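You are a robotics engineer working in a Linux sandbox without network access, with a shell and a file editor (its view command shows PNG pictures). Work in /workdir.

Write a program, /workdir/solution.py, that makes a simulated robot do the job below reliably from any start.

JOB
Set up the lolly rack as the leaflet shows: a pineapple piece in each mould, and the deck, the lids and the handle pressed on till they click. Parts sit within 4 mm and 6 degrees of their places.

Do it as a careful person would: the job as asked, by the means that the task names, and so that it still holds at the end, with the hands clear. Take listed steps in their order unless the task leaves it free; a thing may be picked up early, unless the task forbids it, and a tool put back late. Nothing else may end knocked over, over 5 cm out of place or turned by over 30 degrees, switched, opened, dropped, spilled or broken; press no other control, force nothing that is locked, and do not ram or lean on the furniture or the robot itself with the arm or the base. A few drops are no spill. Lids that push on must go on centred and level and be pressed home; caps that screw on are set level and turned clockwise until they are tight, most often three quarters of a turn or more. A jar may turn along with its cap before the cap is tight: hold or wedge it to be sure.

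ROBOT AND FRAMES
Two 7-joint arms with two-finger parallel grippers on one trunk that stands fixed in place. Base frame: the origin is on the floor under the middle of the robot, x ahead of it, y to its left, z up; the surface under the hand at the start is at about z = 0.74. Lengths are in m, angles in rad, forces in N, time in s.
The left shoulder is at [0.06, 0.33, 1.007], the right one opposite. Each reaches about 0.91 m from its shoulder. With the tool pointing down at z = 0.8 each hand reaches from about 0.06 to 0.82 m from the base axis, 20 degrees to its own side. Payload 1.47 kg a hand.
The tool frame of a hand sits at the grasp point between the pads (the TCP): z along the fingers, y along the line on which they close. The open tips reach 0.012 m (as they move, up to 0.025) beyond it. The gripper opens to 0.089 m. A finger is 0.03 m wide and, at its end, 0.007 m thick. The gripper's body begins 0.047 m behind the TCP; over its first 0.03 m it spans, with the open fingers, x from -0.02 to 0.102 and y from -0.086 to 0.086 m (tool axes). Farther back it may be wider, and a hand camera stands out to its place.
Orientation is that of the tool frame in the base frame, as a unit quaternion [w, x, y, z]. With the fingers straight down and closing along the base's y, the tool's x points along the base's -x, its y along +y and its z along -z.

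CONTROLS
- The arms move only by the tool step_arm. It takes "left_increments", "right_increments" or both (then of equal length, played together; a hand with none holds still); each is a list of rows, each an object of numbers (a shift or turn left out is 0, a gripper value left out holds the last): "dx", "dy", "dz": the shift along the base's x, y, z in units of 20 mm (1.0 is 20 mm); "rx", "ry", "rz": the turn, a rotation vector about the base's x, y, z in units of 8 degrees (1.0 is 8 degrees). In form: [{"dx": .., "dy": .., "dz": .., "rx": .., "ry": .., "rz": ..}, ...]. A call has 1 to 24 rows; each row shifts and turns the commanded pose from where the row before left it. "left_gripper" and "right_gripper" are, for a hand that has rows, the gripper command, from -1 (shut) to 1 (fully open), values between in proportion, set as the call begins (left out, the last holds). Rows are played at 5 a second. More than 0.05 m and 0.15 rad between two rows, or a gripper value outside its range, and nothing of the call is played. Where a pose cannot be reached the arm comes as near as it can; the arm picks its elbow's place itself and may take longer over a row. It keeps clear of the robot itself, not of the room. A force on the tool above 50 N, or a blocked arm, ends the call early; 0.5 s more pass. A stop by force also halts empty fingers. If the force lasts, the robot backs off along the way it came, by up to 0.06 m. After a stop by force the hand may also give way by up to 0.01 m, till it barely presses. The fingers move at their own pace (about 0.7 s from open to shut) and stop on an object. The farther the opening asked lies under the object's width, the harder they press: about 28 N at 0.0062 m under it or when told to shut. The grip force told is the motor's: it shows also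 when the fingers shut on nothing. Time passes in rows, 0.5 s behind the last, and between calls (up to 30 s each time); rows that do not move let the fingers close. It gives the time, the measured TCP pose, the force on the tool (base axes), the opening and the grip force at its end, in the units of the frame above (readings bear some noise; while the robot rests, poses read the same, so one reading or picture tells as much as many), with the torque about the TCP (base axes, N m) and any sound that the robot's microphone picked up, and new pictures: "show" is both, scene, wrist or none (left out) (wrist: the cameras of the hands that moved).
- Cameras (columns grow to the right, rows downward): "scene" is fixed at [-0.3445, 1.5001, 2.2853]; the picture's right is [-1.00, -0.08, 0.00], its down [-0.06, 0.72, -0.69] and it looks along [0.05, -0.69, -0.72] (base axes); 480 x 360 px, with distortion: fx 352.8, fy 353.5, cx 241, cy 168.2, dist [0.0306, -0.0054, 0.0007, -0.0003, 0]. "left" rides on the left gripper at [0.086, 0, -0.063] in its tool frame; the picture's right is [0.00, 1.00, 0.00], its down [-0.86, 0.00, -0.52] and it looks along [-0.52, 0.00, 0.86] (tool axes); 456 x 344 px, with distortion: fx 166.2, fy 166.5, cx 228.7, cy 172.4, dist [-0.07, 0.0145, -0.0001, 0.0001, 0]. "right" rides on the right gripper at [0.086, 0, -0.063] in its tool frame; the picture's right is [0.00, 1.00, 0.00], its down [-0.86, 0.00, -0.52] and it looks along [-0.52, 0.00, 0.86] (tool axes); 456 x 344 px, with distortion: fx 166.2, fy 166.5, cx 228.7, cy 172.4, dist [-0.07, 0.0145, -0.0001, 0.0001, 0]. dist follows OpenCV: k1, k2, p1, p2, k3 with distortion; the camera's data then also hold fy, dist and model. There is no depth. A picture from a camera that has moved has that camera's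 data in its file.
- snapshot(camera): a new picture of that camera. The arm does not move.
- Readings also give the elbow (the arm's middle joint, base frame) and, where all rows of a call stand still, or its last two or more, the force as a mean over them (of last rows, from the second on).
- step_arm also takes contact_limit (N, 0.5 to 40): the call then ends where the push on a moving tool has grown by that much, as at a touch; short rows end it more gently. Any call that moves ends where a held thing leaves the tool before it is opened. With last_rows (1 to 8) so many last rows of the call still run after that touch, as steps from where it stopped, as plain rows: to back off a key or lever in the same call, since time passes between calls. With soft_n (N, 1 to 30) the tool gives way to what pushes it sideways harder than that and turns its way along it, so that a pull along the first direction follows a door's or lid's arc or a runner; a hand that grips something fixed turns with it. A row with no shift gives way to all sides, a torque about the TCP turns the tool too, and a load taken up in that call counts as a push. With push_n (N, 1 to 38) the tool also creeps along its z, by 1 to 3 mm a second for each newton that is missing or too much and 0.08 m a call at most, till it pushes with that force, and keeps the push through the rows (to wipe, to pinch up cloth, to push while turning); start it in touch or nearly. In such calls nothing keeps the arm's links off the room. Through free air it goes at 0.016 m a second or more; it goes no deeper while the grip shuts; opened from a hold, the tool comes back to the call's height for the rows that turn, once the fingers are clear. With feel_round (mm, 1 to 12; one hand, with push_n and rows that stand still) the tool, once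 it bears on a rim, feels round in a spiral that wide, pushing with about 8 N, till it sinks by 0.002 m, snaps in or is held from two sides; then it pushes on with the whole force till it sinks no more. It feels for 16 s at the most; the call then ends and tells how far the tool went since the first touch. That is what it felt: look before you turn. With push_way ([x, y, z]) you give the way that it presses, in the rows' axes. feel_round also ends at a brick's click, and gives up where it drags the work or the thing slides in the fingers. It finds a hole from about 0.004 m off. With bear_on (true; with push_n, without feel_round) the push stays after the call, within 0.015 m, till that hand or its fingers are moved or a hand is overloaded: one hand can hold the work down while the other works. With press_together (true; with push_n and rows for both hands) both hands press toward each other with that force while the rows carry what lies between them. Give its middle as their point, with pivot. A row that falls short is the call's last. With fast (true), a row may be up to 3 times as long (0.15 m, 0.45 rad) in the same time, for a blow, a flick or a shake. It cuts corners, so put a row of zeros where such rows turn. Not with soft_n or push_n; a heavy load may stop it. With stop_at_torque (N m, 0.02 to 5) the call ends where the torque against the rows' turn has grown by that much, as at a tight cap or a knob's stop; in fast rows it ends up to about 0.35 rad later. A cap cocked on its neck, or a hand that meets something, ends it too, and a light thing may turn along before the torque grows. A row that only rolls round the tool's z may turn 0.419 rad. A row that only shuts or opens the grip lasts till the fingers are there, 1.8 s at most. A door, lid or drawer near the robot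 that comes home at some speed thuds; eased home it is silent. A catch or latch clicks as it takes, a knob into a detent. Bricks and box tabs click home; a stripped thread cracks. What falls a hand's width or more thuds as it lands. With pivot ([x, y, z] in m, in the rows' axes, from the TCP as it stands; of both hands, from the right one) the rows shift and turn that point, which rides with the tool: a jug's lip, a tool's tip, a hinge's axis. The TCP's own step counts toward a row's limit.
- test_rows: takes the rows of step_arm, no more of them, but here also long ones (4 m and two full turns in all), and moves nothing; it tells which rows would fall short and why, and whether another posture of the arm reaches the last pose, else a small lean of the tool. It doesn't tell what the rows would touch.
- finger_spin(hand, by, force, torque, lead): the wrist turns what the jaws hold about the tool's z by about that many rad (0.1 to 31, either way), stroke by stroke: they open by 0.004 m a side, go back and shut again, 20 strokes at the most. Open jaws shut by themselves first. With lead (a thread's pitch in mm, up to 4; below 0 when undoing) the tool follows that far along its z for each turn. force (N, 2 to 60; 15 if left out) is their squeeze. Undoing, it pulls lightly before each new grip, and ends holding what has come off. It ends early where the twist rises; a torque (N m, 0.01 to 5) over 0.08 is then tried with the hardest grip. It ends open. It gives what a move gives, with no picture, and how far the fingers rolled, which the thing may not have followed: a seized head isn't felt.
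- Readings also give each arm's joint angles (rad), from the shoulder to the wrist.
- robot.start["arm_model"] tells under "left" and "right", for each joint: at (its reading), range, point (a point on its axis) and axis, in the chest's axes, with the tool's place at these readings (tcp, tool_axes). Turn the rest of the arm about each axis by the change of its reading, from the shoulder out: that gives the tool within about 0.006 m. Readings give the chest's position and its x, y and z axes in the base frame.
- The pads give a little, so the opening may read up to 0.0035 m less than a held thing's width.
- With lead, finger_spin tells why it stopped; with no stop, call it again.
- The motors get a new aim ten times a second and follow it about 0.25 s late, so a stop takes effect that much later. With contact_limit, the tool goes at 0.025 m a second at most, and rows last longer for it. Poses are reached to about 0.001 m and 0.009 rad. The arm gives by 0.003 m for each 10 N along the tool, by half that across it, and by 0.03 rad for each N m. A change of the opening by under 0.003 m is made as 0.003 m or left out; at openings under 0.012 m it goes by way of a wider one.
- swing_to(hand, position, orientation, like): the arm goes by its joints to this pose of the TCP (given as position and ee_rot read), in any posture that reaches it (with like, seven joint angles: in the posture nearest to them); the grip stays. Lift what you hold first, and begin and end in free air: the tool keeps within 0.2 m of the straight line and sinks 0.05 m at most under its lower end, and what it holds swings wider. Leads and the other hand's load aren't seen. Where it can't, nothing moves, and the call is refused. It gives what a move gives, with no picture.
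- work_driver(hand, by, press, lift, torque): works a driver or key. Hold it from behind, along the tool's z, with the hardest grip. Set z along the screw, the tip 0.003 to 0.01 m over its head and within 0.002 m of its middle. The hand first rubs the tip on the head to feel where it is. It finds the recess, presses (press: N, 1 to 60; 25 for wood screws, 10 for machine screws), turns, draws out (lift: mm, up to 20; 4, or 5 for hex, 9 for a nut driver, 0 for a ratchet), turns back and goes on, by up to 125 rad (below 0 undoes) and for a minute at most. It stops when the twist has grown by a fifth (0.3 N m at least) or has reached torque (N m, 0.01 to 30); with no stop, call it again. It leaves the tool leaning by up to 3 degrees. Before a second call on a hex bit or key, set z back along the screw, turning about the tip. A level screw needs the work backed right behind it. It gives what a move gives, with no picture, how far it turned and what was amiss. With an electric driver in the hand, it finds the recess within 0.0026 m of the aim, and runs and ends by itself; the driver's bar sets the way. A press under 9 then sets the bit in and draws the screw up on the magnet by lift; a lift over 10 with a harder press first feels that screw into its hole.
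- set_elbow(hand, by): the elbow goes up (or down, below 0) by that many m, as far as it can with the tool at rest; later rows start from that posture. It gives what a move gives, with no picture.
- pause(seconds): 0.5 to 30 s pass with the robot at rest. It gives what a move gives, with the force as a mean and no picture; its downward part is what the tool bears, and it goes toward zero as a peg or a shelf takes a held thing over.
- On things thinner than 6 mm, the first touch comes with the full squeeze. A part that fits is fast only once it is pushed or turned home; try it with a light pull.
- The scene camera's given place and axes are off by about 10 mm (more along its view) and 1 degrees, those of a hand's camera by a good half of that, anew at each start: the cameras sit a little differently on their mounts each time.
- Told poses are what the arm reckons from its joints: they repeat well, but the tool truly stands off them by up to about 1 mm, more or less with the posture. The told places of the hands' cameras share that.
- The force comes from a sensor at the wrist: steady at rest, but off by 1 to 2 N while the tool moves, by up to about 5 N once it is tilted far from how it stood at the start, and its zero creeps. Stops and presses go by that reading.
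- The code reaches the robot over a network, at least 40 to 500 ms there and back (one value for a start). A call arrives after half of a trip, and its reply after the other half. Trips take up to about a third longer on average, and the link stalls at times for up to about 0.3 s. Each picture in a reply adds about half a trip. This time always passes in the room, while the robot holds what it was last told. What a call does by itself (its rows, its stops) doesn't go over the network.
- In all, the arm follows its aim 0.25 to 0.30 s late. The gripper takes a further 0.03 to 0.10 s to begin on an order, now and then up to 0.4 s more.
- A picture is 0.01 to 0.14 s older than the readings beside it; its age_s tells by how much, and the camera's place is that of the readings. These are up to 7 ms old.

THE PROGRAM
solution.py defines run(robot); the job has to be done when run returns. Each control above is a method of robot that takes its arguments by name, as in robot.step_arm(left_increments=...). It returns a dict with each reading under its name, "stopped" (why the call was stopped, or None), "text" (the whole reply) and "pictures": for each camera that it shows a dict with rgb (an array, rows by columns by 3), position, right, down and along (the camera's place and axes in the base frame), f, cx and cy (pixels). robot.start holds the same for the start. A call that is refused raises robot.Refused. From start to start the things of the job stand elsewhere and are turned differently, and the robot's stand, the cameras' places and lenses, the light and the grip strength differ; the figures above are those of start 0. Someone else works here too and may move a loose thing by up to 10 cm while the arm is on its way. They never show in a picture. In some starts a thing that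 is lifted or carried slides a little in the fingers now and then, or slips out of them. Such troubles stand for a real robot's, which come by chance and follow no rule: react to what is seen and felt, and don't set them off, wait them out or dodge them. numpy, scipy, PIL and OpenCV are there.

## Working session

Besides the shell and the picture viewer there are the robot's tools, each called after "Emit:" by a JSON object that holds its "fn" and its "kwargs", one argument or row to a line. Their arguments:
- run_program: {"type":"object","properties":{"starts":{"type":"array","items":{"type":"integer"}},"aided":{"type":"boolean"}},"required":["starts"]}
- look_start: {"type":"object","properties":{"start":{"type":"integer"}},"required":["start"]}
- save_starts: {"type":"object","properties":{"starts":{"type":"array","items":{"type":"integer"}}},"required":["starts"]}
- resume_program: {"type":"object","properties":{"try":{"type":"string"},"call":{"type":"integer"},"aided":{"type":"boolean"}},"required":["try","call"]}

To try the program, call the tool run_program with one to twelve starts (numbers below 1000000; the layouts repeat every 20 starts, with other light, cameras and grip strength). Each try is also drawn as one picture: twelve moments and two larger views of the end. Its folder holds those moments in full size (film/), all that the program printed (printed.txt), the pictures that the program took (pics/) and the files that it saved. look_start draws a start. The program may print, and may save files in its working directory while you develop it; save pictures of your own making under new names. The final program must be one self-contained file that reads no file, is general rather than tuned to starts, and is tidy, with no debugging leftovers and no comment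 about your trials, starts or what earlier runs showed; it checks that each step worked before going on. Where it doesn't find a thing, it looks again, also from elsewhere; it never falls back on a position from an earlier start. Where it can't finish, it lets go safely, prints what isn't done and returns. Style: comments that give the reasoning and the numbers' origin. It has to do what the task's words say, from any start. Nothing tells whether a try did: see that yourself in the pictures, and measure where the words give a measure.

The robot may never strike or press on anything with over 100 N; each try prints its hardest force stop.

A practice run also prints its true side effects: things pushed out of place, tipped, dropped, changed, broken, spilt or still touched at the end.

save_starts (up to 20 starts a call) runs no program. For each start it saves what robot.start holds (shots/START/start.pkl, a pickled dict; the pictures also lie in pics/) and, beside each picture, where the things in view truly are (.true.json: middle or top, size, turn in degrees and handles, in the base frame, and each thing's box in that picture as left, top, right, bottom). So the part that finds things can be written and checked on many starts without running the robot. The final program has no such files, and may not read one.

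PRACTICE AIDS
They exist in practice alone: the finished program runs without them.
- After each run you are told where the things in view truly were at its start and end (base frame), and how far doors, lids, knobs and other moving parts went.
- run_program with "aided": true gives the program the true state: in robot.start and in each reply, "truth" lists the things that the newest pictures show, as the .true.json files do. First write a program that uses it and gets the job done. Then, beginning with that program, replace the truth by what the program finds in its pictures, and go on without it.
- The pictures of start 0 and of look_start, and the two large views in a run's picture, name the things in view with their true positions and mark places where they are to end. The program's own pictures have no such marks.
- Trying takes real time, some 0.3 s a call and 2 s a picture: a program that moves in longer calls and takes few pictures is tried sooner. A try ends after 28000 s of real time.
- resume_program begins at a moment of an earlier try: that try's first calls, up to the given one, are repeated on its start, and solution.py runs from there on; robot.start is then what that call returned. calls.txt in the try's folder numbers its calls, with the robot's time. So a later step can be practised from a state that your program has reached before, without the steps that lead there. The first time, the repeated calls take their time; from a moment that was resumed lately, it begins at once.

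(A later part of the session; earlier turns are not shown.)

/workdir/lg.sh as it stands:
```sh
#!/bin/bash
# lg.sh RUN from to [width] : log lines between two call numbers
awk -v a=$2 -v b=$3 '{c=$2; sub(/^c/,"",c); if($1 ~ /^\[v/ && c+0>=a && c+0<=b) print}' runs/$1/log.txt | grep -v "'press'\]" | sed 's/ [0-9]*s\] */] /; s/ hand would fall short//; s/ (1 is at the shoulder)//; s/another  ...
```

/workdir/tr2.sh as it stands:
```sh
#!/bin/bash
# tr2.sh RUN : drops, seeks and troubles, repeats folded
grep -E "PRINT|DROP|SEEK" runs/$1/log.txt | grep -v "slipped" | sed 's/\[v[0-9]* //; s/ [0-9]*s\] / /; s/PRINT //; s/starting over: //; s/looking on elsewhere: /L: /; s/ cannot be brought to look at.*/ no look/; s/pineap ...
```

Emit:
{"fn": "run_program", "kwargs": {
  "starts": [1,2,5,6,10,18,3,9],
  "aided": true
}}

```text
start 1: the program ran to its end; ended at 1659 s after 905 calls; force stops 0; side effects: none; picture: runs/024_start1/film.png
truly, at the start (base frame, m): lolly rack base middle [0.662, 0.159, 0.772], turned -93.0 degrees; tall lolly mould middle [0.738, 0.532, 0.786], turned -90.0 degrees; pineapple piece middle [0.493, 0.213, 0.752], turned -92.0 degrees; tall lolly mould middle [0.738, 0.45, 0.786], turned -90.0 degrees; pineapple piece middle [0.491, 0.15, 0.752], turned 94.0 degrees; tall lolly mould middle [0.847, 0.468, 0.782], turned 5.0 degrees; pineapple piece middle [0.489, 0.095, 0.752], turned -101.0 degrees; tall lolly mould middle [0.678, 0.532, 0.786], turned -90.0 degrees; pineapple piece middle [0.535, 0.212, 0.752], turned 95.0 degrees; tall lolly mould middle [0.678, 0.45, 0.786], turned -90.0 degrees; pineapple piece middle [0.533, 0.149, 0.752], turned -93.0 degrees; tall lolly mould middle [0.678, 0.368,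 0.786], turned -90.0 degrees; pineapple piece middle [0.531, 0.093, 0.752], turned 83.0 degrees; rack deck middle [0.58, 0.45, 0.754], turned -90.0 degrees; stick lid middle [0.667, -0.063, 0.792], turned -91.0 degrees; stick lid middle [0.442, -0.161, 0.755], turned 4.0 degrees
truly, at the end (base frame, m): lolly rack base middle [0.66, 0.16, 0.772], turned -93.0 degrees; tall lolly mould middle [0.699, 0.227, 0.788], turned -93.0 degrees; tall lolly mould middle [0.624, 0.162, 0.788], turned -93.0 degrees; tall lolly mould middle [0.628, 0.23, 0.788], turned -93.0 degrees; tall lolly mould middle [0.621, 0.093, 0.788], turned -93.0 degrees; tall lolly mould middle [0.696, 0.159, 0.788], turned 87.0 degrees; pineapple piece middle [0.698, 0.227, 0.758], turned 92.0 degrees; tall lolly mould middle [0.693, 0.09, 0.788], turned 87.0 degrees; rack deck middle [0.66, 0.16, 0.806], turned -93.0 degrees; stick lid middle [0.621, 0.093, 0.824], turned -93.0 degrees; stick lid middle [0.699, 0.227, 0.824], turned -93.0 degrees; stick lid middle [0.693, 0.09, 0.824], turned -93.0 degrees; stick lid middle [0.628, 0.23, 0.824], turned -93.0 degrees; stick lid middle [0.624, 0.162, 0.824], turned -94.0 degrees; stick lid middle [0.696, 0.159, 0.824], turned -94.0 degrees; carrying handle middle [0.66, 0.16, 0.851], turned -93.0 degrees
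1659 s, 5 notes; last: The rack is set up.

start 2: the program ran to its end; ended at 3492 s after 2119 calls; force stops 0; side effects: none; picture: runs/024_start2/film.png
truly, at the start (base frame, m): lolly rack base middle [0.606, 0.134, 0.772], turned -93.0 degrees; tall lolly mould middle [0.695, 0.509, 0.786], turned -92.0 degrees; pineapple piece middle [0.402, 0.199, 0.752], turned -91.0 degrees; tall lolly mould middle [0.693, 0.427, 0.786], turned -92.0 degrees; pineapple piece middle [0.401, 0.136, 0.752], turned 95.0 degrees; tall lolly mould middle [0.817, 0.438, 0.782], turned 35.0 degrees; pineapple piece middle [0.401, 0.081, 0.752], turned -100.0 degrees; tall lolly mould middle [0.635, 0.511, 0.786], turned -92.0 degrees; pineapple piece middle [0.444, 0.199, 0.752], turned 96.0 degrees; tall lolly mould middle [0.633, 0.429, 0.786], turned -92.0 degrees; pineapple piece middle [0.443, 0.135, 0.752], turned -92.0 degrees; tall lolly mould middle [0.63, 0.347, 0.786], turned -92.0 degrees; pineapple piece middle [0.443, 0.08, 0.752], turned 84.0 degrees; rack deck middle [0.535, 0.432, 0.754], turned -92.0 degrees; stick lid middle [0.62, -0.073, 0.792], turned -92.0 degrees; stick lid middle [0.617, -0.155, 0.792], turned -92.0 degrees
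truly, at the end (base frame, m): lolly rack base middle [0.604, 0.131, 0.772], turned -92.0 degrees; tall lolly mould middle [0.604, -0.355, 0.755], turned -56.0 degrees; tall lolly mould middle [0.566, 0.064, 0.788], turned -92.0 degrees; tall lolly mould middle [0.57, 0.2, 0.788], turned -92.0 degrees; tall lolly mould middle [0.641, 0.198, 0.788], turned -92.0 degrees; pineapple piece middle [0.619, -0.336, 0.75], turned 32.0 degrees; tall lolly mould middle [0.639, 0.13, 0.788], turned -92.0 degrees; pineapple piece middle [0.642, 0.206, 0.762], turned 124.0 degrees; tall lolly mould middle [0.638, 0.062, 0.788], turned -92.0 degrees; rack deck middle [0.604, 0.131, 0.806], turned -92.0 degrees; stick lid middle [0.566, 0.064, 0.824], turned -92.0 degrees; stick lid middle [0.575, -0.375, 0.757], turned -56.0 degrees; stick lid middle [0.639, 0.13, 0.824], turned 88.0 degrees; stick lid middle [0.641, 0.198, 0.824], turned -91.0 degrees; stick lid middle [0.57, 0.2, 0.824], turned 89.0 degrees; stick lid middle [0.638, 0.062, 0.824], turned -90.0 degrees
3491 s, 9 notes; last: The rack is set up.

start 5: the program ran to its end; ended at 1364 s after 803 calls; force stops 0; side effects: none; picture: runs/024_start5/film.png
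truly, at the start (base frame, m): lolly rack base middle [0.589, 0.225, 0.772], turned -87.0 degrees; tall lolly mould middle [0.691, 0.613, 0.786], turned -88.0 degrees; pineapple piece middle [0.41, 0.273, 0.752], turned -90.0 degrees; tall lolly mould middle [0.693, 0.531, 0.786], turned -88.0 degrees; pineapple piece middle [0.411, 0.21, 0.752], turned 96.0 degrees; tall lolly mould middle [0.845, 0.558, 0.782], turned -128.0 degrees; pineapple piece middle [0.411, 0.155, 0.752], turned -99.0 degrees; tall lolly mould middle [0.631, 0.611, 0.786], turned -88.0 degrees; pineapple piece middle [0.452, 0.274, 0.752], turned 98.0 degrees; tall lolly mould middle [0.633, 0.53, 0.786], turned -88.0 degrees; pineapple piece middle [0.453, 0.21, 0.752], turned -91.0 degrees; tall lolly mould middle [0.636, 0.448, 0.786], turned -88.0 degrees; pineapple piece middle [0.453, 0.155, 0.752], turned 86.0 degrees; rack deck middle [0.535, 0.527, 0.754], turned -88.0 degrees; stick lid middle [0.61, 0.032, 0.792], turned -90.0 degrees; stick lid middle [0.542, -0.042, 0.791], turned 67.0 degrees
truly, at the end (base frame, m): lolly rack base middle [0.586, 0.227, 0.772], turned -87.0 degrees; tall lolly mould middle [0.553, 0.158, 0.788], turned -87.0 degrees; tall lolly mould middle [0.547, 0.294, 0.788], turned 93.0 degrees; tall lolly mould middle [0.55, 0.225, 0.788], turned -87.0 degrees; tall lolly mould middle [0.622, 0.229, 0.788], turned -87.0 degrees; tall lolly mould middle [0.619, 0.297, 0.788], turned -87.0 degrees; rack deck middle [0.586, 0.227, 0.806], turned -87.0 degrees; stick lid middle [0.619, 0.297, 0.824], turned -87.0 degrees; stick lid middle [0.547, 0.294, 0.824], turned 93.0 degrees; stick lid middle [0.553, 0.158, 0.824], turned -87.0 degrees; stick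 lid middle [0.622, 0.229, 0.824], turned -87.0 degrees; stick lid middle [0.625, 0.162, 0.824], turned -87.0 degrees; stick lid middle [0.55, 0.225, 0.824], turned 93.0 degrees; carrying handle middle [0.586, 0.227, 0.851], turned -87.0 degrees; mould tray middle [0.595, 0.528, 0.749], turned -88.0 degrees
1363 s, 4 notes; last: The rack is set up.

start 6: the program ran to its end; ended at 2002 s after 997 calls; force stops 0; side effects: none; picture: runs/024_start6/film.png
truly, at the start (base frame, m): lolly rack base middle [0.601, 0.136, 0.772], turned -86.0 degrees; tall lolly mould middle [0.688, 0.532, 0.786], turned -90.0 degrees; pineapple piece middle [0.415, 0.179, 0.752], turned -96.0 degrees; tall lolly mould middle [0.688, 0.45, 0.786], turned -90.0 degrees; pineapple piece middle [0.409, 0.116, 0.752], turned 90.0 degrees; tall lolly mould middle [0.783, 0.491, 0.782], turned -16.0 degrees; pineapple piece middle [0.404, 0.062, 0.752], turned -105.0 degrees; tall lolly mould middle [0.628, 0.532, 0.786], turned -90.0 degrees; pineapple piece middle [0.457, 0.175, 0.752], turned 91.0 degrees; tall lolly mould middle [0.628, 0.45, 0.786], turned -90.0 degrees; pineapple piece middle [0.451, 0.112, 0.752], turned -97.0 degrees; tall lolly mould middle [0.628, 0.368, 0.786], turned -90.0 degrees; pineapple piece middle [0.445, 0.057, 0.752], turned 79.0 degrees; rack deck middle [0.53, 0.45, 0.754], turned -90.0 degrees; stick lid middle [0.61, -0.068, 0.792], turned -90.0 degrees; stick lid middle [0.61, -0.15, 0.792], turned -90.0 degrees
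truly, at the end (base frame, m): lolly rack base middle [0.601, 0.138, 0.772], turned -86.0 degrees; tall lolly mould middle [0.559, 0.203, 0.788], turned -86.0 degrees; tall lolly mould middle [0.631, 0.209, 0.788], turned -86.0 degrees; tall lolly mould middle [0.641, 0.073, 0.788], turned -86.0 degrees; tall lolly mould middle [0.565, 0.135, 0.788], turned -86.0 degrees; pineapple piece middle [0.57, 0.069, 0.758], turned -89.0 degrees; tall lolly mould middle [0.57, 0.067, 0.788], turned -86.0 degrees; tall lolly mould middle [0.636, 0.141, 0.788], turned -86.0 degrees; rack deck middle [0.601, 0.138, 0.806], turned -86.0 degrees; stick lid middle [0.57, 0.067, 0.824], turned -86.0 degrees; stick lid middle [0.565, 0.135, 0.824], turned -86.0 degrees; stick lid middle [0.559, 0.203, 0.824], turned 95.0 degrees; stick lid middle [0.631, 0.209, 0.824], turned -86.0 degrees; stick lid middle [0.641, 0.073, 0.824], turned 94.0 degrees; stick lid middle [0.636, 0.141, 0.824], turned 94.0 degrees; carrying handle middle [0.601, 0.138, 0.851], turned -86.0 degrees
2002 s, 5 notes; last: The rack is set up.

start 10: the program ran to its end; ended at 1723 s after 1034 calls; force stops 0; side effects: none; picture: runs/024_start10/film.png
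truly, at the start (base frame, m): lolly rack base middle [0.658, 0.14, 0.772], turned -90.0 degrees; tall lolly mould middle [0.738, 0.532, 0.786], turned -90.0 degrees; pineapple piece middle [0.476, 0.196, 0.752], turned -82.0 degrees; tall lolly mould middle [0.738, 0.45, 0.786], turned -90.0 degrees; pineapple piece middle [0.485, 0.134, 0.752], turned 104.0 degrees; tall lolly mould middle [0.88, 0.443, 0.782], turned 76.0 degrees; pineapple piece middle [0.493, 0.08, 0.752], turned -91.0 degrees; tall lolly mould middle [0.678, 0.532, 0.786], turned -90.0 degrees; pineapple piece middle [0.518, 0.203, 0.752], turned 105.0 degrees; tall lolly mould middle [0.678, 0.45, 0.786], turned -90.0 degrees; pineapple piece middle [0.527, 0.14, 0.752], turned -83.0 degrees; tall lolly mould middle [0.808, 0.463, 0.782], turned -10.0 degrees; pineapple piece middle [0.535, 0.085, 0.752], turned 93.0 degrees; rack deck middle [0.58, 0.45, 0.754], turned -90.0 degrees; stick lid middle [0.67, -0.059, 0.792], turned -88.0 degrees; stick lid middle [0.626, -0.139, 0.774], turned -78.0 degrees
truly, at the end (base frame, m): lolly rack base middle [0.658, 0.14, 0.772], turned -90.0 degrees; tall lolly mould middle [0.694, 0.208, 0.788], turned -89.0 degrees; pineapple piece middle [0.694, 0.214, 0.762], turned 113.0 degrees; tall lolly mould middle [0.623, 0.072, 0.788], turned -89.0 degrees; tall lolly mould middle [0.693, 0.073, 0.792], turned 90.0 degrees; tall lolly mould middle [0.694, 0.14, 0.788], turned 91.0 degrees; tall lolly mould middle [0.622, 0.139, 0.788], turned -90.0 degrees; tall lolly mould middle [0.621, 0.208, 0.788], turned -90.0 degrees; pineapple piece middle [0.623, 0.209, 0.758], turned -84.0 degrees; rack deck middle [0.658, 0.14, 0.806], turned -90.0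 degrees; stick lid middle [0.623, 0.072, 0.824], turned -89.0 degrees; stick lid middle [0.702, 0.073, 0.826], turned 90.0 degrees; stick lid middle [0.622, 0.139, 0.824], turned 91.0 degrees; stick lid middle [0.621, 0.208, 0.824], turned -90.0 degrees; stick lid middle [0.694, 0.208, 0.824], turned 91.0 degrees; stick lid middle [0.694, 0.14, 0.824], turned -89.0 degrees
1722 s, 6 notes; last: The rack is set up.

start 18: the program ran to its end; ended at 1701 s after 804 calls; force stops 0; side effects: none; picture: runs/024_start18/film.png
truly, at the start (base frame, m): lolly rack base middle [0.6, 0.203, 0.772], turned -98.0 degrees; tall lolly mould middle [0.688, 0.582, 0.786], turned -90.0 degrees; pineapple piece middle [0.404, 0.253, 0.752], turned -84.0 degrees; tall lolly mould middle [0.688, 0.5, 0.786], turned -90.0 degrees; pineapple piece middle [0.411, 0.19, 0.752], turned 103.0 degrees; tall lolly mould middle [0.833, 0.498, 0.782], turned -14.0 degrees; pineapple piece middle [0.417, 0.136, 0.752], turned -93.0 degrees; tall lolly mould middle [0.628, 0.582, 0.786], turned -90.0 degrees; pineapple piece middle [0.446, 0.258, 0.752], turned 104.0 degrees; tall lolly mould middle [0.628, 0.5, 0.786], turned -90.0 degrees; pineapple piece middle [0.453, 0.195, 0.752], turned -85.0 degrees; tall lolly mould middle [0.837, 0.581, 0.782], turned -90.0 degrees; pineapple piece middle [0.459, 0.14, 0.752], turned 92.0 degrees; rack deck middle [0.53, 0.5, 0.754], turned -90.0 degrees; stick lid middle [0.622, -0.004, 0.792], turned -89.0 degrees; stick lid middle [0.624, -0.086, 0.792], turned -89.0 degrees
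truly, at the end (base frame, m): lolly rack base middle [0.6, 0.204, 0.772], turned -98.0 degrees; tall lolly mould middle [0.554, 0.141, 0.788], turned -98.0 degrees; tall lolly mould middle [0.563, 0.209, 0.788], turned -98.0 degrees; tall lolly mould middle [0.573, 0.276, 0.788], turned -98.0 degrees; tall lolly mould middle [0.625, 0.131, 0.788], turned 81.0 degrees; tall lolly mould middle [0.635, 0.199, 0.788], turned -98.0 degrees; tall lolly mould middle [0.644, 0.266, 0.788], turned -98.0 degrees; rack deck middle [0.6, 0.204, 0.806], turned -98.0 degrees; stick lid middle [0.644, 0.266, 0.824], turned -98.0 degrees; stick lid middle [0.635, 0.199, 0.824], turned -98.0 degrees; stick lid middle [0.563, 0.209, 0.824], turned -98.0 degrees; stick lid middle [0.625, 0.131, 0.824], turned -99.0 degrees; stick lid middle [0.573, 0.276, 0.824], turned -98.0 degrees; stick lid middle [0.554, 0.141, 0.824], turned -98.0 degrees; carrying handle middle [0.6, 0.204, 0.851], turned -98.0 degrees; mould tray middle [0.59, 0.5, 0.749], turned -90.0 degrees
1701 s, 3 notes; last: The rack is set up.

start 3: the program ran to its end; ended at 1382 s after 850 calls; force stops 0; side effects: none; picture: runs/024_start3/film.png
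truly, at the start (base frame, m): lolly rack base middle [0.546, 0.034, 0.772], turned -92.0 degrees; tall lolly mould middle [0.638, 0.432, 0.786], turned -90.0 degrees; pineapple piece middle [0.383, 0.089, 0.752], turned -101.0 degrees; tall lolly mould middle [0.638, 0.35, 0.786], turned -90.0 degrees; pineapple piece middle [0.371, 0.028, 0.752], turned 85.0 degrees; tall lolly mould middle [0.701, 0.311, 0.782], turned 102.0 degrees; pineapple piece middle [0.36, -0.026, 0.752], turned -110.0 degrees; tall lolly mould middle [0.578, 0.432, 0.786], turned -90.0 degrees; pineapple piece middle [0.424, 0.082, 0.752], turned 86.0 degrees; tall lolly mould middle [0.578, 0.35, 0.786], turned -90.0 degrees; pineapple piece middle [0.412, 0.02, 0.752], turned -103.0 degrees; tall lolly mould middle [0.578, 0.268, 0.786], turned -90.0 degrees; pineapple piece middle [0.401, -0.035, 0.752], turned 74.0 degrees; rack deck middle [0.48, 0.35, 0.754], turned -90.0 degrees; stick lid middle [0.56, -0.168, 0.792], turned -90.0 degrees; stick lid middle [0.385, -0.397, 0.761], turned -107.0 degrees
truly, at the end (base frame, m): lolly rack base middle [0.544, 0.035, 0.772], turned -92.0 degrees; tall lolly mould middle [0.58, 0.034, 0.788], turned -91.0 degrees; pineapple piece middle [0.579, 0.108, 0.758], turned -87.0 degrees; tall lolly mould middle [0.51, 0.105, 0.788], turned -92.0 degrees; pineapple piece middle [0.579, 0.041, 0.758], turned -85.0 degrees; tall lolly mould middle [0.508, 0.036, 0.788], turned 88.0 degrees; pineapple piece middle [0.579, -0.034, 0.758], turned -94.0 degrees; tall lolly mould middle [0.582, 0.103, 0.788], turned -92.0 degrees; tall lolly mould middle [0.578, -0.035, 0.788], turned -92.0 degrees; tall lolly mould middle [0.507, -0.033,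 0.788], turned -92.0 degrees; rack deck middle [0.544, 0.035, 0.806], turned -92.0 degrees; stick lid middle [0.578, -0.035, 0.824], turned -92.0 degrees; stick lid middle [0.51, 0.105, 0.824], turned -92.0 degrees; stick lid middle [0.582, 0.103, 0.824], turned 89.0 degrees; stick lid middle [0.508, 0.036, 0.824], turned -92.0 degrees; stick lid middle [0.507, -0.033, 0.824], turned -92.0 degrees
1382 s, 4 notes; last: The rack is set up.

start 9: the program ran to its end; ended at 1836 s after 973 calls; force stops 0; side effects: none; picture: runs/024_start9/film.png
truly, at the start (base frame, m): lolly rack base middle [0.606, 0.212, 0.772], turned -89.0 degrees; tall lolly mould middle [0.688, 0.582, 0.786], turned -90.0 degrees; pineapple piece middle [0.444, 0.261, 0.752], turned -92.0 degrees; tall lolly mould middle [0.688, 0.5, 0.786], turned -90.0 degrees; pineapple piece middle [0.442, 0.198, 0.752], turned 94.0 degrees; tall lolly mould middle [0.784, 0.511, 0.782], turned 90.0 degrees; pineapple piece middle [0.44, 0.143, 0.752], turned -101.0 degrees; tall lolly mould middle [0.628, 0.582, 0.786], turned -90.0 degrees; pineapple piece middle [0.486, 0.26, 0.752], turned 95.0 degrees; tall lolly mould middle [0.628, 0.5, 0.786], turned -90.0 degrees; pineapple piece middle [0.484, 0.197, 0.752], turned -93.0 degrees; tall lolly mould middle [0.844, 0.552, 0.782], turned 119.0 degrees; pineapple piece middle [0.482, 0.141, 0.752], turned 83.0 degrees; rack deck middle [0.53, 0.5, 0.754], turned -90.0 degrees; stick lid middle [0.621, -0.042, 0.792], turned -85.0 degrees; stick lid middle [0.579, -0.146, 0.759], turned 33.0 degrees
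truly, at the end (base frame, m): lolly rack base middle [0.605, 0.212, 0.772], turned -89.0 degrees; tall lolly mould middle [0.57, 0.143, 0.788], turned -89.0 degrees; pineapple piece middle [0.57, 0.214, 0.762], turned 121.0 degrees; tall lolly mould middle [0.567, 0.28, 0.788], turned -89.0 degrees; tall lolly mould middle [0.64, 0.281, 0.788], turned 91.0 degrees; tall lolly mould middle [0.641, 0.145, 0.788], turned -89.0 degrees; tall lolly mould middle [0.569, 0.211, 0.788], turned -89.0 degrees; tall lolly mould middle [0.642, 0.213, 0.788], turned 91.0 degrees; pineapple piece middle [0.643, 0.216, 0.758], turned -82.0 degrees; rack deck middle [0.605, 0.212, 0.806], turned -89.0 degrees; stick lid middle [0.642, 0.213, 0.824], turned -89.0 degrees; stick lid middle [0.641, 0.145, 0.824], turned 91.0 degrees; stick lid middle [0.57, 0.143, 0.824], turned 91.0 degrees; stick lid middle [0.64, 0.281, 0.824], turned -89.0 degrees; stick lid middle [0.569, 0.211, 0.824], turned 91.0 degrees; stick lid middle [0.567, 0.28, 0.824], turned 91.0 degrees
1835 s, 8 notes; last: The rack is set up.
```

```bash
cd /workdir; for s in 1 2 5 6 10 18 3 9; do echo "== $s: $(./tr2.sh 024_start$s 900)"; done
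```

```text
== 1: c147 SEEK mould 0 -> 6 of 6 | c192 DROP mould (737.7 450.8 864.7 y-89.6 t0.1) | c209 SEEK mould 3 -> 5 of 4 | c298 SEEK piece 0 -> 6 of 6 | c475 SEEK lid 2 -> 6 of 6 | c658 SEEK lid 1 -> 2 of 2 | c715 the right hand did not get hold of the lid | c739 SEEK lid 0 -> 1 of 1 | c750 the right hand finds nowhere to lay the lid | c777 SEEK lid 0 -> 1 of 1 | c842 DROP handle (743.4 -146.4 878.5 y-90.6 t0.2) | c861 SEEK handle 0 -> 1 of 1 | c905 The rack is set up.
== 2: c147 SEEK mould 0 -> 6 of 6 | c212 DROP mould (644.2 200.6 936.9 y-92.8 t0.5) | c228 SEEK mould 2 -> 3 of 3 | c296 SEEK piece 0 -> 6 of 6 | c454 SEEK lid 3 -> 6 of 6 | c497 the lid caught on an edge x2 | c560 the lid did not click x2 | c1719 SEEK lid 3 -> 3 of 4 | c1727 FAILED lid the lid could not be put in | c1828 SEEK lid 0 -> 2 of 2 | c1909 the lid caught on an edge | c1959 DROP handle (613.3 100.4 909.1 y-92.0 t0.4) | c1991 SEEK handle 0 -> 1 of 1 x2 | c2119 The rack is set up.
== 5: c155 SEEK mould 0 -> 6 of 6 | c203 DROP mould (674.8 473.1 949.1 y-88.3 t0.0) | c230 SEEK mould 3 -> 4 of 4 | c307 SEEK mould 0 -> 1 of 1 | c338 SEEK piece 0 -> 6 of 6 | c514 SEEK lid 2 -> 6 of 6 | c668 DROP handle (658.5 -60.4 844.9 y-89.7 t0.7) | c696 SEEK handle 0 -> 1 of 1 | c774 the handle caught on an edge | c803 The rack is set up.
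== 6: c155 SEEK mould 0 -> 6 of 6 | c165 DROP mould (763.2 465.2 949.2 y-21.8 t2.0) | c367 SEEK mould 5 -> 6 of 6 | c493 SEEK mould 0 -> 1 of 1 | c524 SEEK piece 0 -> 6 of 6 | c685 SEEK lid 4 -> 6 of 6 | c730 the lid caught on an edge x2 | c934 DROP handle (599.5 140.9 899.0 y-85.6 t0.6) | c964 SEEK handle 0 -> 1 of 1 | c997 The rack is set up.
== 10: c150 SEEK mould 0 -> 6 of 6 | c232 DROP mould (649.7 336.9 948.3 y-90.1 t0.1) | c260 SEEK mould 1 -> 2 of 2 | c304 SEEK mould 0 -> 1 of 1 | c336 SEEK piece 0 -> 6 of 6 | c513 SEEK lid 2 -> 6 of 6 | c713 SEEK lid 0 -> 1 of 1 | c785 DROP handle (690.5 45.7 909.7 y-88.9 t0.5) | c815 SEEK handle 0 -> 1 of 1 | c825 the left hand did not get hold of the handle | c847 SEEK handle 0 -> 1 of 1 x2 | c917 the handle is not where it was | c942 SEEK handle 0 -> 1 of 1 | c1007 the handle caught on an edge | c1034 The rack is set up.
== 18: c150 SEEK mould 0 -> 6 of 6 | c234 DROP mould (631.5 372.7 948.2 y-94.2 t0.1) | c260 SEEK mould 1 -> 2 of 2 | c314 SEEK mould 0 -> 1 of 1 x2 | c374 SEEK piece 0 -> 6 of 6 | c521 SEEK lid 5 -> 6 of 6 | c715 DROP handle (613.0 172.0 909.7 y-97.3 t0.5) | c745 SEEK handle 0 -> 1 of 1 | c804 The rack is set up.
== 3: c152 SEEK mould 0 -> 6 of 6 | c215 DROP mould (582.2 135.3 948.7 y-91.5 t0.4) | c243 SEEK mould 2 -> 3 of 3 | c305 SEEK mould 0 -> 1 of 1 | c337 SEEK piece 0 -> 6 of 6 | c383 the piece is not where it was | c400 SEEK piece 3 -> 4 of 4 | c534 SEEK lid 3 -> 6 of 6 | c770 DROP handle (644.1 -250.7 909.6 y-89.5 t0.5) | c799 SEEK handle 0 -> 1 of 1 | c850 The rack is set up.
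== 9: c126 the deck caught on an edge | c172 SEEK mould 0 -> 6 of 6 | c186 the left hand did not get there stop x3 | c244 SEEK mould 5 -> 6 of 6 | c303 DROP mould (627.6 582.9 890.2 y-89.8 t0.1) | c329 SEEK mould 2 -> 3 of 3 | c395 SEEK piece 0 -> 6 of 6 | c565 SEEK lid 2 -> 6 of 6 | c768 SEEK lid 0 -> 1 of 1 | c839 DROP handle (642.7 -69.7 879.6 y-85.3 t0.2) | c865 SEEK handle 0 -> 1 of 1 x2 | c973 The rack is set up.
```

View /workdir/runs/024_start2/film.png

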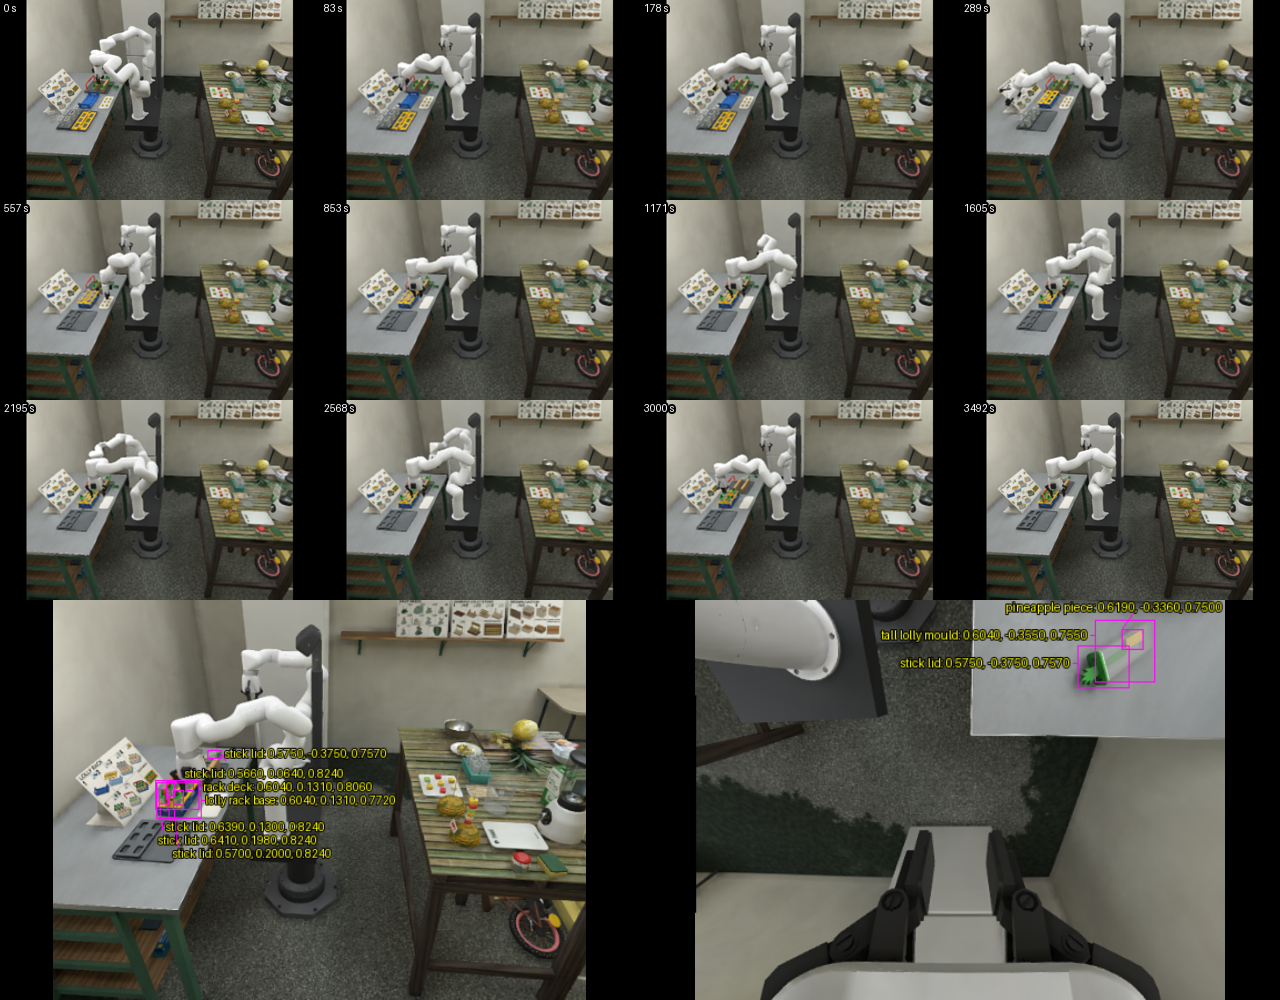

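```bash
cd /workdir && awk '{c=$2; sub(/^c/,"",c); if($1 ~ /^\[v/ && c+0>=478 && c+0<=625) print}' runs/024_start2/log.txt | grep -v "check_load\|test:" | sed 's/ [0-9]*s\] */] /' | cut -c1-185
```

```text
[v93 c478] fit#98 sits lid (565.5 67.2 830.4 y-92.7 t0.2) [0.1, 0.2, -0.5, -0.1, 0.2, -0.3] 0.92 55
[v93 c478] advance lid open 5 known 5  CHECKPOINT 478
[v93 c478] take left (528.9 -69.4 800.6 y-91.8 t0.7) final g0 w10 cost 0.0 tilt 0 out [ 0.  0. 65.]
[v94 c485] fit#99 confirm lid (529.3 -69.7 799.6 y-91.8 t1.9) [0.2, 0.4, -1.0, -0.2, -1.6, 0.1] 0.94 46
[v94 c488] ['take', 'pinch'] left [528.6, -67.7, 831.3] F [0.1, -0.4, 0.3] [0.06, 0.02, 0.03] gap 0.0088 27.8  
[v94 c489] advance lid open 5 known 4  CHECKPOINT 489
[v94 c489] put left (642.9 200.2 830.7 y-92.4 t0.1) tilt 0
[v95 c492] fit#100 check_rack deck (605.3 135.0 795.8 y-92.5 t0.1) [-1.4, 1.3, -0.0, 0.0, 0.0, -0.1] 1.00 23
[v95 c495] probe (643.0 201.0 835.9 y-91.9 t0.4) lag [-0.5, 1.1, -0.2, 0.1, 0.3, 0.5] stop
[v95 c497] PRINT starting over: the lid caught on an edge
[v95 c497] advance lid open 5 known 4  CHECKPOINT 497
[v95 c497] put left (642.9 200.2 830.7 y-92.4 t0.1) tilt 0
[v97 c508] fit#105 check_rack deck (604.2 134.6 795.8 y-92.3 t0.0) [-0.9, 0.2, 0.0, 0.1, 0.0, 0.1] 0.99 102
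[v97 c511] probe (644.0 201.1 832.9 y-92.5 t0.4) lag [-0.4, -0.4, 0.5, -0.3, -0.3, -0.3] stop
[v97 c511] press (644.4 202.1 867.0 y-91.3 t178.9) part at (644.0 201.1 832.9 y-92.5 t0.4) idle [ 0.2  -0.2   0.2   0.04  0.03  0.02]
[v97 c512] ['put', 'press'] left [643.0, 202.2, 867.0] F [2.8, -0.9, 3.7] [0.01, -0.07, -0.03] gap 0.0088 27.2  
[v97 c513] ['put', 'press'] left [643.3, 201.9, 866.7] F [2.4, -0.3, 11.0] [-0.04, -0.06, -0.02] gap 0.0088 28.2  
[v97 c514] ['put', 'press'] left [643.1, 202.0, 865.4] F [5.0, -1.4, 19.4] [-0.2, -0.25, -0.07] gap 0.0088 27.8  snap
[v97 c515] ['put', 'press'] left [643.7, 202.5, 865.2] F [3.0, -0.8, 27.3] [-0.04, -0.13, -0.04] gap 0.0092 27.5  
[v97 c516] ['put', 'press'] left [643.7, 202.7, 865.5] F [2.5, 0.2, 2.6] [0.04, -0.14, -0.02] gap 0.0088 28.1  
[v97 c516] let_go (642.8 201.7 831.4 y-92.5 t0.5)
[v98 c519] fit#106 sits lid (643.3 201.2 830.4 y-91.8 t0.6) [-0.1, 0.3, -0.5, 0.0, -0.6, 0.5] 0.94 44
[v98 c519] advance lid open 4 known 4  CHECKPOINT 519
[v98 c519] take right (616.5 -154.3 800.6 y-91.8 t0.8) final g0 w10 cost 0.3 tilt 20 out [ 0.  0. 65.]
[v99 c526] fit#107 confirm lid (615.5 -154.1 801.8 y-92.0 t3.2) [-0.1, -1.0, 1.2, -0.3, 2.6, -0.1] 1.00 62
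[v99 c529] ['take', 'pinch'] right [615.4, -161.6, 839.3] F [-0.1, 0.3, 0.1] [-0.05, -0.06, -0.02] gap 0.0092 28.6  
[v99 c530] advance lid open 4 known 3  CHECKPOINT 530
[v99 c530] put right (568.3 136.1 830.9 y-92.3 t0.0) tilt 20
[v100 c533] fit#108 check_rack deck (604.6 134.7 795.9 y-92.2 t0.0) [-0.1, 0.4, 0.0, 0.0, 0.0, 0.1] 1.00 31
[v100 c538] ['put'] right [568.0, 132.2, 880.0] F [0.3, 2.4, -0.6] [0.32, -0.08, -0.01] gap 0.0092 28.3 stopped in row 4 (right hand): the force snap
[v100 c538] probe (568.3 138.3 842.2 y-92.1 t0.6) lag [0.1, 0.8, 2.1, 0.0, 0.0, 0.1] stop
[v100 c540] PRINT starting over: the lid caught on an edge
[v100 c540] advance lid open 4 known 3  CHECKPOINT 540
[v100 c540] put right (568.7 136.1 830.9 y-92.2 t0.0) tilt 20
[v102 c549] fit#113 check_rack deck (604.7 131.4 795.8 y-92.1 t0.0) [3.3, 0.2, -0.1, 0.0, -0.0, 0.2] 1.00 109
[v102 c552] probe (568.8 132.6 830.4 y-91.7 t0.4) lag [-1.4, 0.3, 0.1, 0.1, -0.2, 0.4] stop
[v102 c552] press (568.5 126.7 879.4 y87.3 t159.2) part at (568.8 132.6 830.4 y-91.7 t0.4) idle [-0.3   0.1  -0.2  -0.04 -0.04 -0.01]
[v102 c553] ['put', 'press'] right [567.6, 126.8, 879.6] F [2.0, 1.2, 5.2] [0.2, -0.13, 0.03] gap 0.0092 27.9  
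[v102 c554] ['put', 'press'] right [567.3, 125.7, 879.3] F [3.1, 2.5, 9.9] [0.41, -0.17, 0.06] gap 0.0092 27.9  
[v102 c555] ['put', 'press'] right [567.2, 125.2, 878.9] F [3.0, 2.6, 20.8] [0.44, -0.16, 0.06] gap 0.0092 27.9  
[v102 c556] ['put', 'press'] right [567.5, 125.3, 878.5] F [3.0, 2.5, 29.9] [0.38, -0.17, 0.09] gap 0.0092 27.9  
[v102 c557] ['put', 'press'] right [568.0, 125.4, 878.4] F [0.3, -0.5, 35.5] [0.18, -0.08, -0.02] gap 0.0092 27.8  
[v102 c558] ['put', 'press'] right [568.2, 125.6, 878.7] F [-0.2, 0.3, 1.7] [-0.01, -0.01, -0.02] gap 0.0092 28.2 stopped in row 5 (right hand): the arm w 
[v102 c559] ['put', 'press'] right [568.2, 125.4, 878.7] F [-0.1, 0.0, 2.7] [-0.05, 0.01, -0.01] gap 0.0092 27.7  
[v102 c560] PRINT starting over: the lid did not click
[v102 c560] advance lid open 4 known 3  CHECKPOINT 560
[v102 c560] put right (568.7 132.7 830.8 y-92.1 t0.0) tilt 20
[v104 c572] fit#118 check_rack deck (604.8 131.1 795.7 y-92.1 t0.0) [0.3, 0.1, -0.1, -0.0, -0.0, 0.0] 0.99 111
[v104 c576] probe (569.0 132.7 830.4 y-92.0 t0.3) lag [0.3, 0.0, 0.3, -0.2, 0.2, -0.1] stop
[v104 c576] press (568.6 127.8 879.0 y86.9 t161.4) part at (569.0 132.7 830.4 y-92.0 t0.3) idle [-0.2  -0.1  -0.3  -0.01 -0.03 -0.01]
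[v104 c577] ['put', 'press'] right [568.0, 127.8, 879.0] F [1.7, 1.4, 4.1] [0.27, -0.16, 0.02] gap 0.0092 27.9  
[v104 c578] ['put', 'press'] right [567.7, 126.8, 878.7] F [2.3, 2.3, 11.0] [0.42, -0.23, 0.04] gap 0.0092 27.7  
[v104 c579] ['put', 'press'] right [567.5, 126.3, 878.5] F [3.0, 1.7, 20.7] [0.42, -0.17, 0.06] gap 0.0092 27.5  
[v104 c580] ['put', 'press'] right [567.8, 126.2, 878.3] F [1.3, 1.0, 30.2] [0.34, -0.12, 0.01] gap 0.0092 27.6  
[v104 c581] ['put', 'press'] right [568.1, 126.3, 878.0] F [0.9, 0.6, 35.7] [0.21, -0.12, 0.0] gap 0.0092 27.8  
[v104 c582] ['put', 'press'] right [568.4, 126.4, 878.3] F [-0.9, 0.1, 2.5] [-0.05, 0.03, -0.01] gap 0.0092 27.9 stopped in row 4 (right hand): the arm w 
[v104 c583] ['put', 'press'] right [568.4, 126.3, 878.3] F [-0.8, 0.4, 3.0] [-0.04, 0.02, 0.0] gap 0.0092 28.0  
[v104 c584] PRINT starting over: the lid did not click
[v104 c584] advance lid open 4 known 3  CHECKPOINT 584
[v104 c584] set_aside right lid
[v104 c592] ['lay_down'] right [538.9, -396.5, 812.5] F [-0.4, 0.0, -0.2] [-0.05, 0.0, -0.02] gap 0.0092 27.5 stopped in row 9 (right hand): the force 
[v104 c592] let_go (573.3 -371.1 789.0 y-60.0 t60.6)
[v104 c594] advance lid open 4 known 3  CHECKPOINT 594
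[v108 c609] fit#119 spot_in_holder handle (696.0 -155.4 746.5 y-91.0 t1.9) [-0.8, -0.4, 1.5, 1.6, 1.0, 0.7] 1.00 57
[v111 c618] fit#126 spot_tumbled lid (551.7 -392.8 781.0 y125.5 t163.9) [-1.0, 0.0, -0.7, 1.6, 1.1, 0.3] 0.29 57
```

```bash
cd /workdir && grep -E "take|put|sits|set_aside|PRINT|let_go|probe" runs/024_start10/log.txt | awk '{c=$2; sub(/^c/,"",c); if(c+0>=700) print}' | sed 's/ [0-9]*s\] */] /' | cut -c1-165 | head -60; grep -n "sits lid" runs/024_start10/log.txt | cut -c1-150
```

```text
[v131 c713] take right (600.6 -362.5 757.1 y78.7 t112.0) firm g1 w58 cost 0.1 tilt 8 out [ 0.  0. 65.]
[v132 c721] ['take', 'pinch'] right [600.3, -361.8, 769.2] F [-0.2, 1.0, 1.3] [0.01, -0.06, 0.03] gap 0.0557 27.5  
[v134 c734] let_go (628.9 -140.4 931.6 y-19.6 t68.0)
[v136 c738] put left (695.1 71.8 831.0 y-89.7 t0.1) tilt 29
[v137 c749] probe (695.1 71.0 834.7 y-89.5 t0.4) lag [-0.5, -0.6, -0.2, 0.0, 0.3, 0.4] stop
[v137 c750] ['put', 'press'] left [696.1, 80.7, 870.6] F [-0.4, 1.2, 4.8] [-0.38, -0.22, 0.1] gap 0.0088 27.7  
[v137 c751] ['put', 'press'] left [695.6, 81.4, 870.1] F [0.5, 0.8, 10.3] [-0.51, -0.27, 0.14] gap 0.0088 27.9  
[v137 c752] ['put', 'press'] left [695.7, 81.6, 869.1] F [1.2, -0.1, 20.9] [-0.74, -0.4, 0.05] gap 0.0091 28.2  snap
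[v137 c753] ['put', 'press'] left [695.8, 81.7, 869.0] F [0.9, 0.0, 29.2] [-0.8, -0.32, 0.03] gap 0.0091 28.1  
[v137 c754] ['put', 'press'] left [696.0, 81.7, 869.4] F [0.7, 1.7, 1.8] [-0.31, -0.35, 0.06] gap 0.0091 28.4  
[v137 c754] let_go (694.5 72.5 832.9 y-89.7 t0.4)
[v138 c757] fit#147 sits lid (694.3 72.4 830.8 y-89.9 t0.2) [-0.8, -1.0, -0.3, 0.2, 0.1, 0.0] 1.00 62
[v142 c773] take right (755.7 -136.5 745.2 y-87.7 t1.5) final g0 w15 cost 1.9 tilt 49 out [ 0.  0. 45.]
[v143 c782] ['take', 'pinch'] right [753.3, -153.3, 851.1] F [-0.1, -0.3, -0.9] [0.17, 0.1, -0.02] gap 0.0163 28.2  
[v143 c783] put right (658.7 140.0 799.0 y-89.5 t0.1) tilt 50
[v143 c788] PRINT starting over: the handle slipped from the right hand
[v150 c815] take left (757.5 85.9 800.3 y-58.5 t80.5) weak g2 w19 cost 2.7 tilt 27 out [ 0.  0. 45.]
[v151 c823] ['take', 'pinch'] left [695.8, -5.4, 823.0] F [-0.8, 1.3, -0.1] [-0.22, -0.1, -0.1] gap 0.0237 28.0  
[v151 c823] let_go 
[v151 c825] PRINT starting over: the left hand did not get hold of the handle
[v158 c847] take left (756.5 87.0 801.4 y-57.5 t81.0) weak g2 w21 cost 2.8 tilt 42 out [ 0.  0. 45.]
[v159 c856] ['take', 'pinch'] left [682.6, -1.5, 820.4] F [-0.8, 1.9, 1.6] [-0.15, -0.3, -0.03] gap 0.0232 27.6  
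[v159 c857] set_aside left handle
[v159 c864] let_go (647.6 418.2 772.5 y-117.8 t80.5)
[v170 c910] take left (661.4 413.4 761.8 y-111.0 t94.7) firm g1 w7 cost 0.0 tilt 5 out [ 0.  0. 45.]
[v171 c917] PRINT starting over: the handle is not where it was
[v182 c958] take left (661.0 413.1 762.1 y-111.1 t94.6) firm g1 w7 cost 0.5 tilt 5 out [ 0.  0. 45.]
[v183 c972] ['take', 'pinch'] left [595.0, 510.5, 780.5] F [-0.2, 1.3, -0.7] [-0.2, 0.03, -0.01] gap 0.0099 27.1  
[v185 c986] let_go (630.2 -143.4 989.8 y-57.2 t84.8)
[v187 c990] put right (658.8 139.8 798.8 y-89.6 t0.3) tilt 49
[v188 c1005] probe (658.4 140.2 809.6 y-89.7 t0.3) lag [-0.2, 0.2, 0.0, 0.2, 0.0, 0.0] stop
[v188 c1007] PRINT starting over: the handle caught on an edge
[v188 c1007] put right (658.8 139.8 798.8 y-89.6 t0.3) tilt 49
[v190 c1022] probe (658.4 139.1 799.4 y-89.6 t0.2) lag [0.0, 0.3, 0.4, 0.1, -0.1, -0.2] stop
[v190 c1023] ['put', 'press'] right [657.6, 128.1, 905.5] F [2.2, 1.8, 3.7] [-0.06, -0.06, 0.13] gap 0.016 27.5  
[v190 c1024] ['put', 'press'] right [657.5, 127.6, 905.5] F [2.7, 3.3, 11.5] [0.3, 0.08, 0.07] gap 0.016 27.6  
[v190 c1025] ['put', 'press'] right [657.9, 128.0, 904.5] F [4.8, 5.2, 19.9] [0.35, -0.04, -0.16] gap 0.016 28.1  snap
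[v190 c1026] ['put', 'press'] right [657.9, 127.9, 904.4] F [5.4, 5.6, 27.7] [0.51, -0.12, -0.11] gap 0.016 28.1  
[v190 c1027] ['put', 'press'] right [657.9, 128.0, 904.4] F [0.8, 1.5, -0.1] [0.06, -0.02, 0.18] gap 0.016 28.2  
[v190 c1027] let_go (658.6 138.8 798.1 y-89.6 t0.3)
[v191 c1030] fit#202 sits handle (658.9 138.8 799.1 y-89.7 t1.4) [1.0, 0.1, 0.3, -0.2, 1.3, -0.1] 0.97 77
[v191 c1034] PRINT The rack is set up.
232:[v103 c536 868s]   fit#99 sits lid (623.1 71.6 830.7 y-88.8 t0.4) [0.8, -0.2, -0.4, 0.0, 0.3, 0.9] 1.00 59
248:[v106 c561 913s]   fit#102 sits lid (622.0 207.9 830.4 y-89.6 t1.1) [0.0, -0.4, -0.8, -0.0, 1.0, 0.3] 0.94 45
264:[v109 c588 959s]   fit#105 sits lid (622.7 139.4 830.9 y-89.1 t0.1) [0.9, -0.6, -0.2, 0.0, 0.1, 0.5] 1.00 61
292:[v116 c629 1028s]   fit#116 sits lid (694.1 208.5 830.5 y-89.6 t0.7) [-0.7, -0.2, -0.6, 0.1, -0.7, 0.1] 0.94 48
320:[v123 c672 1104s]   fit#127 sits lid (694.0 140.0 830.5 y-89.2 t1.1) [-0.2, -0.7, -0.6, 0.4, 1.0, 0.5] 0.72 34
360:[v138 c757 1241s]   fit#147 sits lid (694.3 72.4 830.8 y-89.9 t0.2) [-0.8, -1.0, -0.3, 0.2, 0.1, 0.0] 1.00 62
```

```bash
cd /workdir && echo "snap outside press:"; grep -h "snap" runs/0{17,18,19,20,21,22,23,24}_*/log.txt | grep -v "'press'\]" | cut -c1-170; echo "other sounds:"; grep -h " gap " runs/0{17,18,19,20,21,22,23,24}_*/log.txt | awk '{print $NF}' | grep -v "^[0-9.]*$" | sort | uniq -c | sort -rn | head; echo "no click:"; grep "did not click" runs/0{17,18,19,20,21,22,23,24}_*/log.txt | cut -c1-130; ./lg.sh 024_start9 172 232 175 | grep -v "spot_\|test:" | head -30
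```

```text
snap outside press:
    picture = self.robot.snapshot(camera=self.name)['pictures'][self.name]
[v100 c538 960s]    ['put'] right [568.0, 132.2, 880.0] F [0.3, 2.4, -0.6] [0.32, -0.08, -0.01] gap 0.0092 28.3 stopped in row 4 (right hand): the force snap
other sounds:
    374 snap
    125 thud
     34 force
     27 forc
      7 t
      4 w
      4 held
      1 wa
no click:
runs/024_start2/log.txt:[v102 c560 998s] PRINT starting over: the lid did not click
runs/024_start2/log.txt:[v104 c584 1039s] PRINT starting over: the lid did not click
[v34 c172] SEEK mould 0 -> 6 of 6 calls 17
[v34 c172] take left (844.0 552.8 826.3 y-60.6 t0.1) final g1 w54 cost 2.3 tilt 49 out [  0.   0. 100.]
[v35 c176] fit#39 confirm mould (843.5 552.8 826.0 y-60.4 t0.1) [-0.3, -0.4, -0.2, -0.0, -0.0, 0.1] 1.00 42
[v35 c179] ['take', 'pinch'] left [837.8, 548.7, 831.4] F [0.5, -0.6, -0.6] [0.09, -0.02, 0.08] gap 0.054 28.1  
[v35 c180] advance mould open 6 known 5  CHECKPOINT 180
[v35 c180] put left (641.9 281.8 831.8 y-89.0 t0.3) tilt 50
[v36 c183] fit#40 check_rack deck (605.6 213.3 796.8 y-89.2 t0.3) [-0.1, -1.3, -0.2, 0.0, 0.0, -0.2] 1.00 94
[v36 c186] PRINT starting over: the left hand did not get there: stopped in row 14 (left hand): the force on the tool changed by as much as was asked; the commanded pose now l
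[v36 c186] advance mould open 6 known 5  CHECKPOINT 186
[v36 c186] put left (640.8 281.8 831.7 y-89.2 t0.3) tilt 50
[v38 c196] fit#41 check_load mould (638.8 281.5 941.0 y-89.2 t1.1) [0.2, -2.2, 4.3, -1.0, -0.1, 0.2] 1.00 22
[v38 c196] fit#42 check_load mould (640.4 282.6 937.0 y-89.2 t15.2) [-1.0, -0.6, 0.2, -15.1, -1.4, 0.0] 0.74 17
[v38 c196] fit#43 check_load mould (638.8 281.4 941.0 y-88.7 t2.0) [0.2, -2.1, 5.7, 13.1, -0.4, 0.6] 1.00 22
[v38 c196] fit#44 check_load mould (638.4 280.0 942.3 y-88.8 t3.9) [1.6, -2.8, 4.2, -11.2, -1.2, 0.7] 1.00 22
[v38 c196] fit#45 check_rack deck (605.2 212.8 796.6 y-88.9 t0.2) [0.5, -0.4, -0.2, 0.1, -0.0, 0.3] 1.00 449
[v38 c199] PRINT starting over: the left hand did not get there: stopped in row 14 (left hand): the force on the tool changed by as much as was asked; the commanded pose now l
[v38 c199] advance mould open 6 known 5  CHECKPOINT 199
[v38 c199] put left (640.0 281.4 831.5 y-88.9 t0.2) tilt 50
[v40 c210] fit#46 check_load mould (639.5 281.6 936.9 y-89.1 t2.1) [0.4, -0.1, 0.4, -1.8, -0.3, 0.0] 1.00 19
[v40 c210] fit#47 check_load mould (639.3 281.2 937.3 y-89.1 t1.5) [0.9, -0.2, 0.8, -0.7, -1.0, 0.0] 1.00 20
[v40 c210] fit#48 check_load mould (639.6 281.9 936.4 y-89.0 t4.3) [0.2, 0.2, 1.4, 11.0, -0.3, 0.1] 1.00 19
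[v40 c210] fit#49 check_load mould (639.1 280.6 938.0 y-89.4 t2.3) [1.5, -0.6, 0.2, -13.1, -1.5, 0.0] 1.00 20
[v40 c210] fit#50 check_rack deck (605.3 213.2 796.6 y-88.9 t0.1) [-0.3, 0.1, 0.1, 0.1, 0.0, 0.0] 0.99 442
[v40 c213] PRINT starting over: the left hand did not get there: stopped in row 13 (left hand): the force on the tool changed by as much as was asked; the commanded pose now l
[v40 c213] advance mould open 6 known 5  CHECKPOINT 213
[v40 c213] set_aside left mould
[v40 c217] swing right [-0.6, -0.5, 0.0, 2.2, -0.0, 1.5, -2.1] [-0.6, -0.5, 0.0, 2.2, 0.0, 1.5, -2.1] 
[v40 c220] ['lay_down'] left [504.5, 524.2, 831.8] F [0.1, -0.7, -0.3] [0.06, -0.03, 0.07] gap 0.0536 26.8 stopped in row 13 (left hand): the force 
[v40 c220] let_go (509.5 525.9 831.6 y-59.8 t0.3)
[v40 c222] advance mould open 6 known 5  CHECKPOINT 222
```

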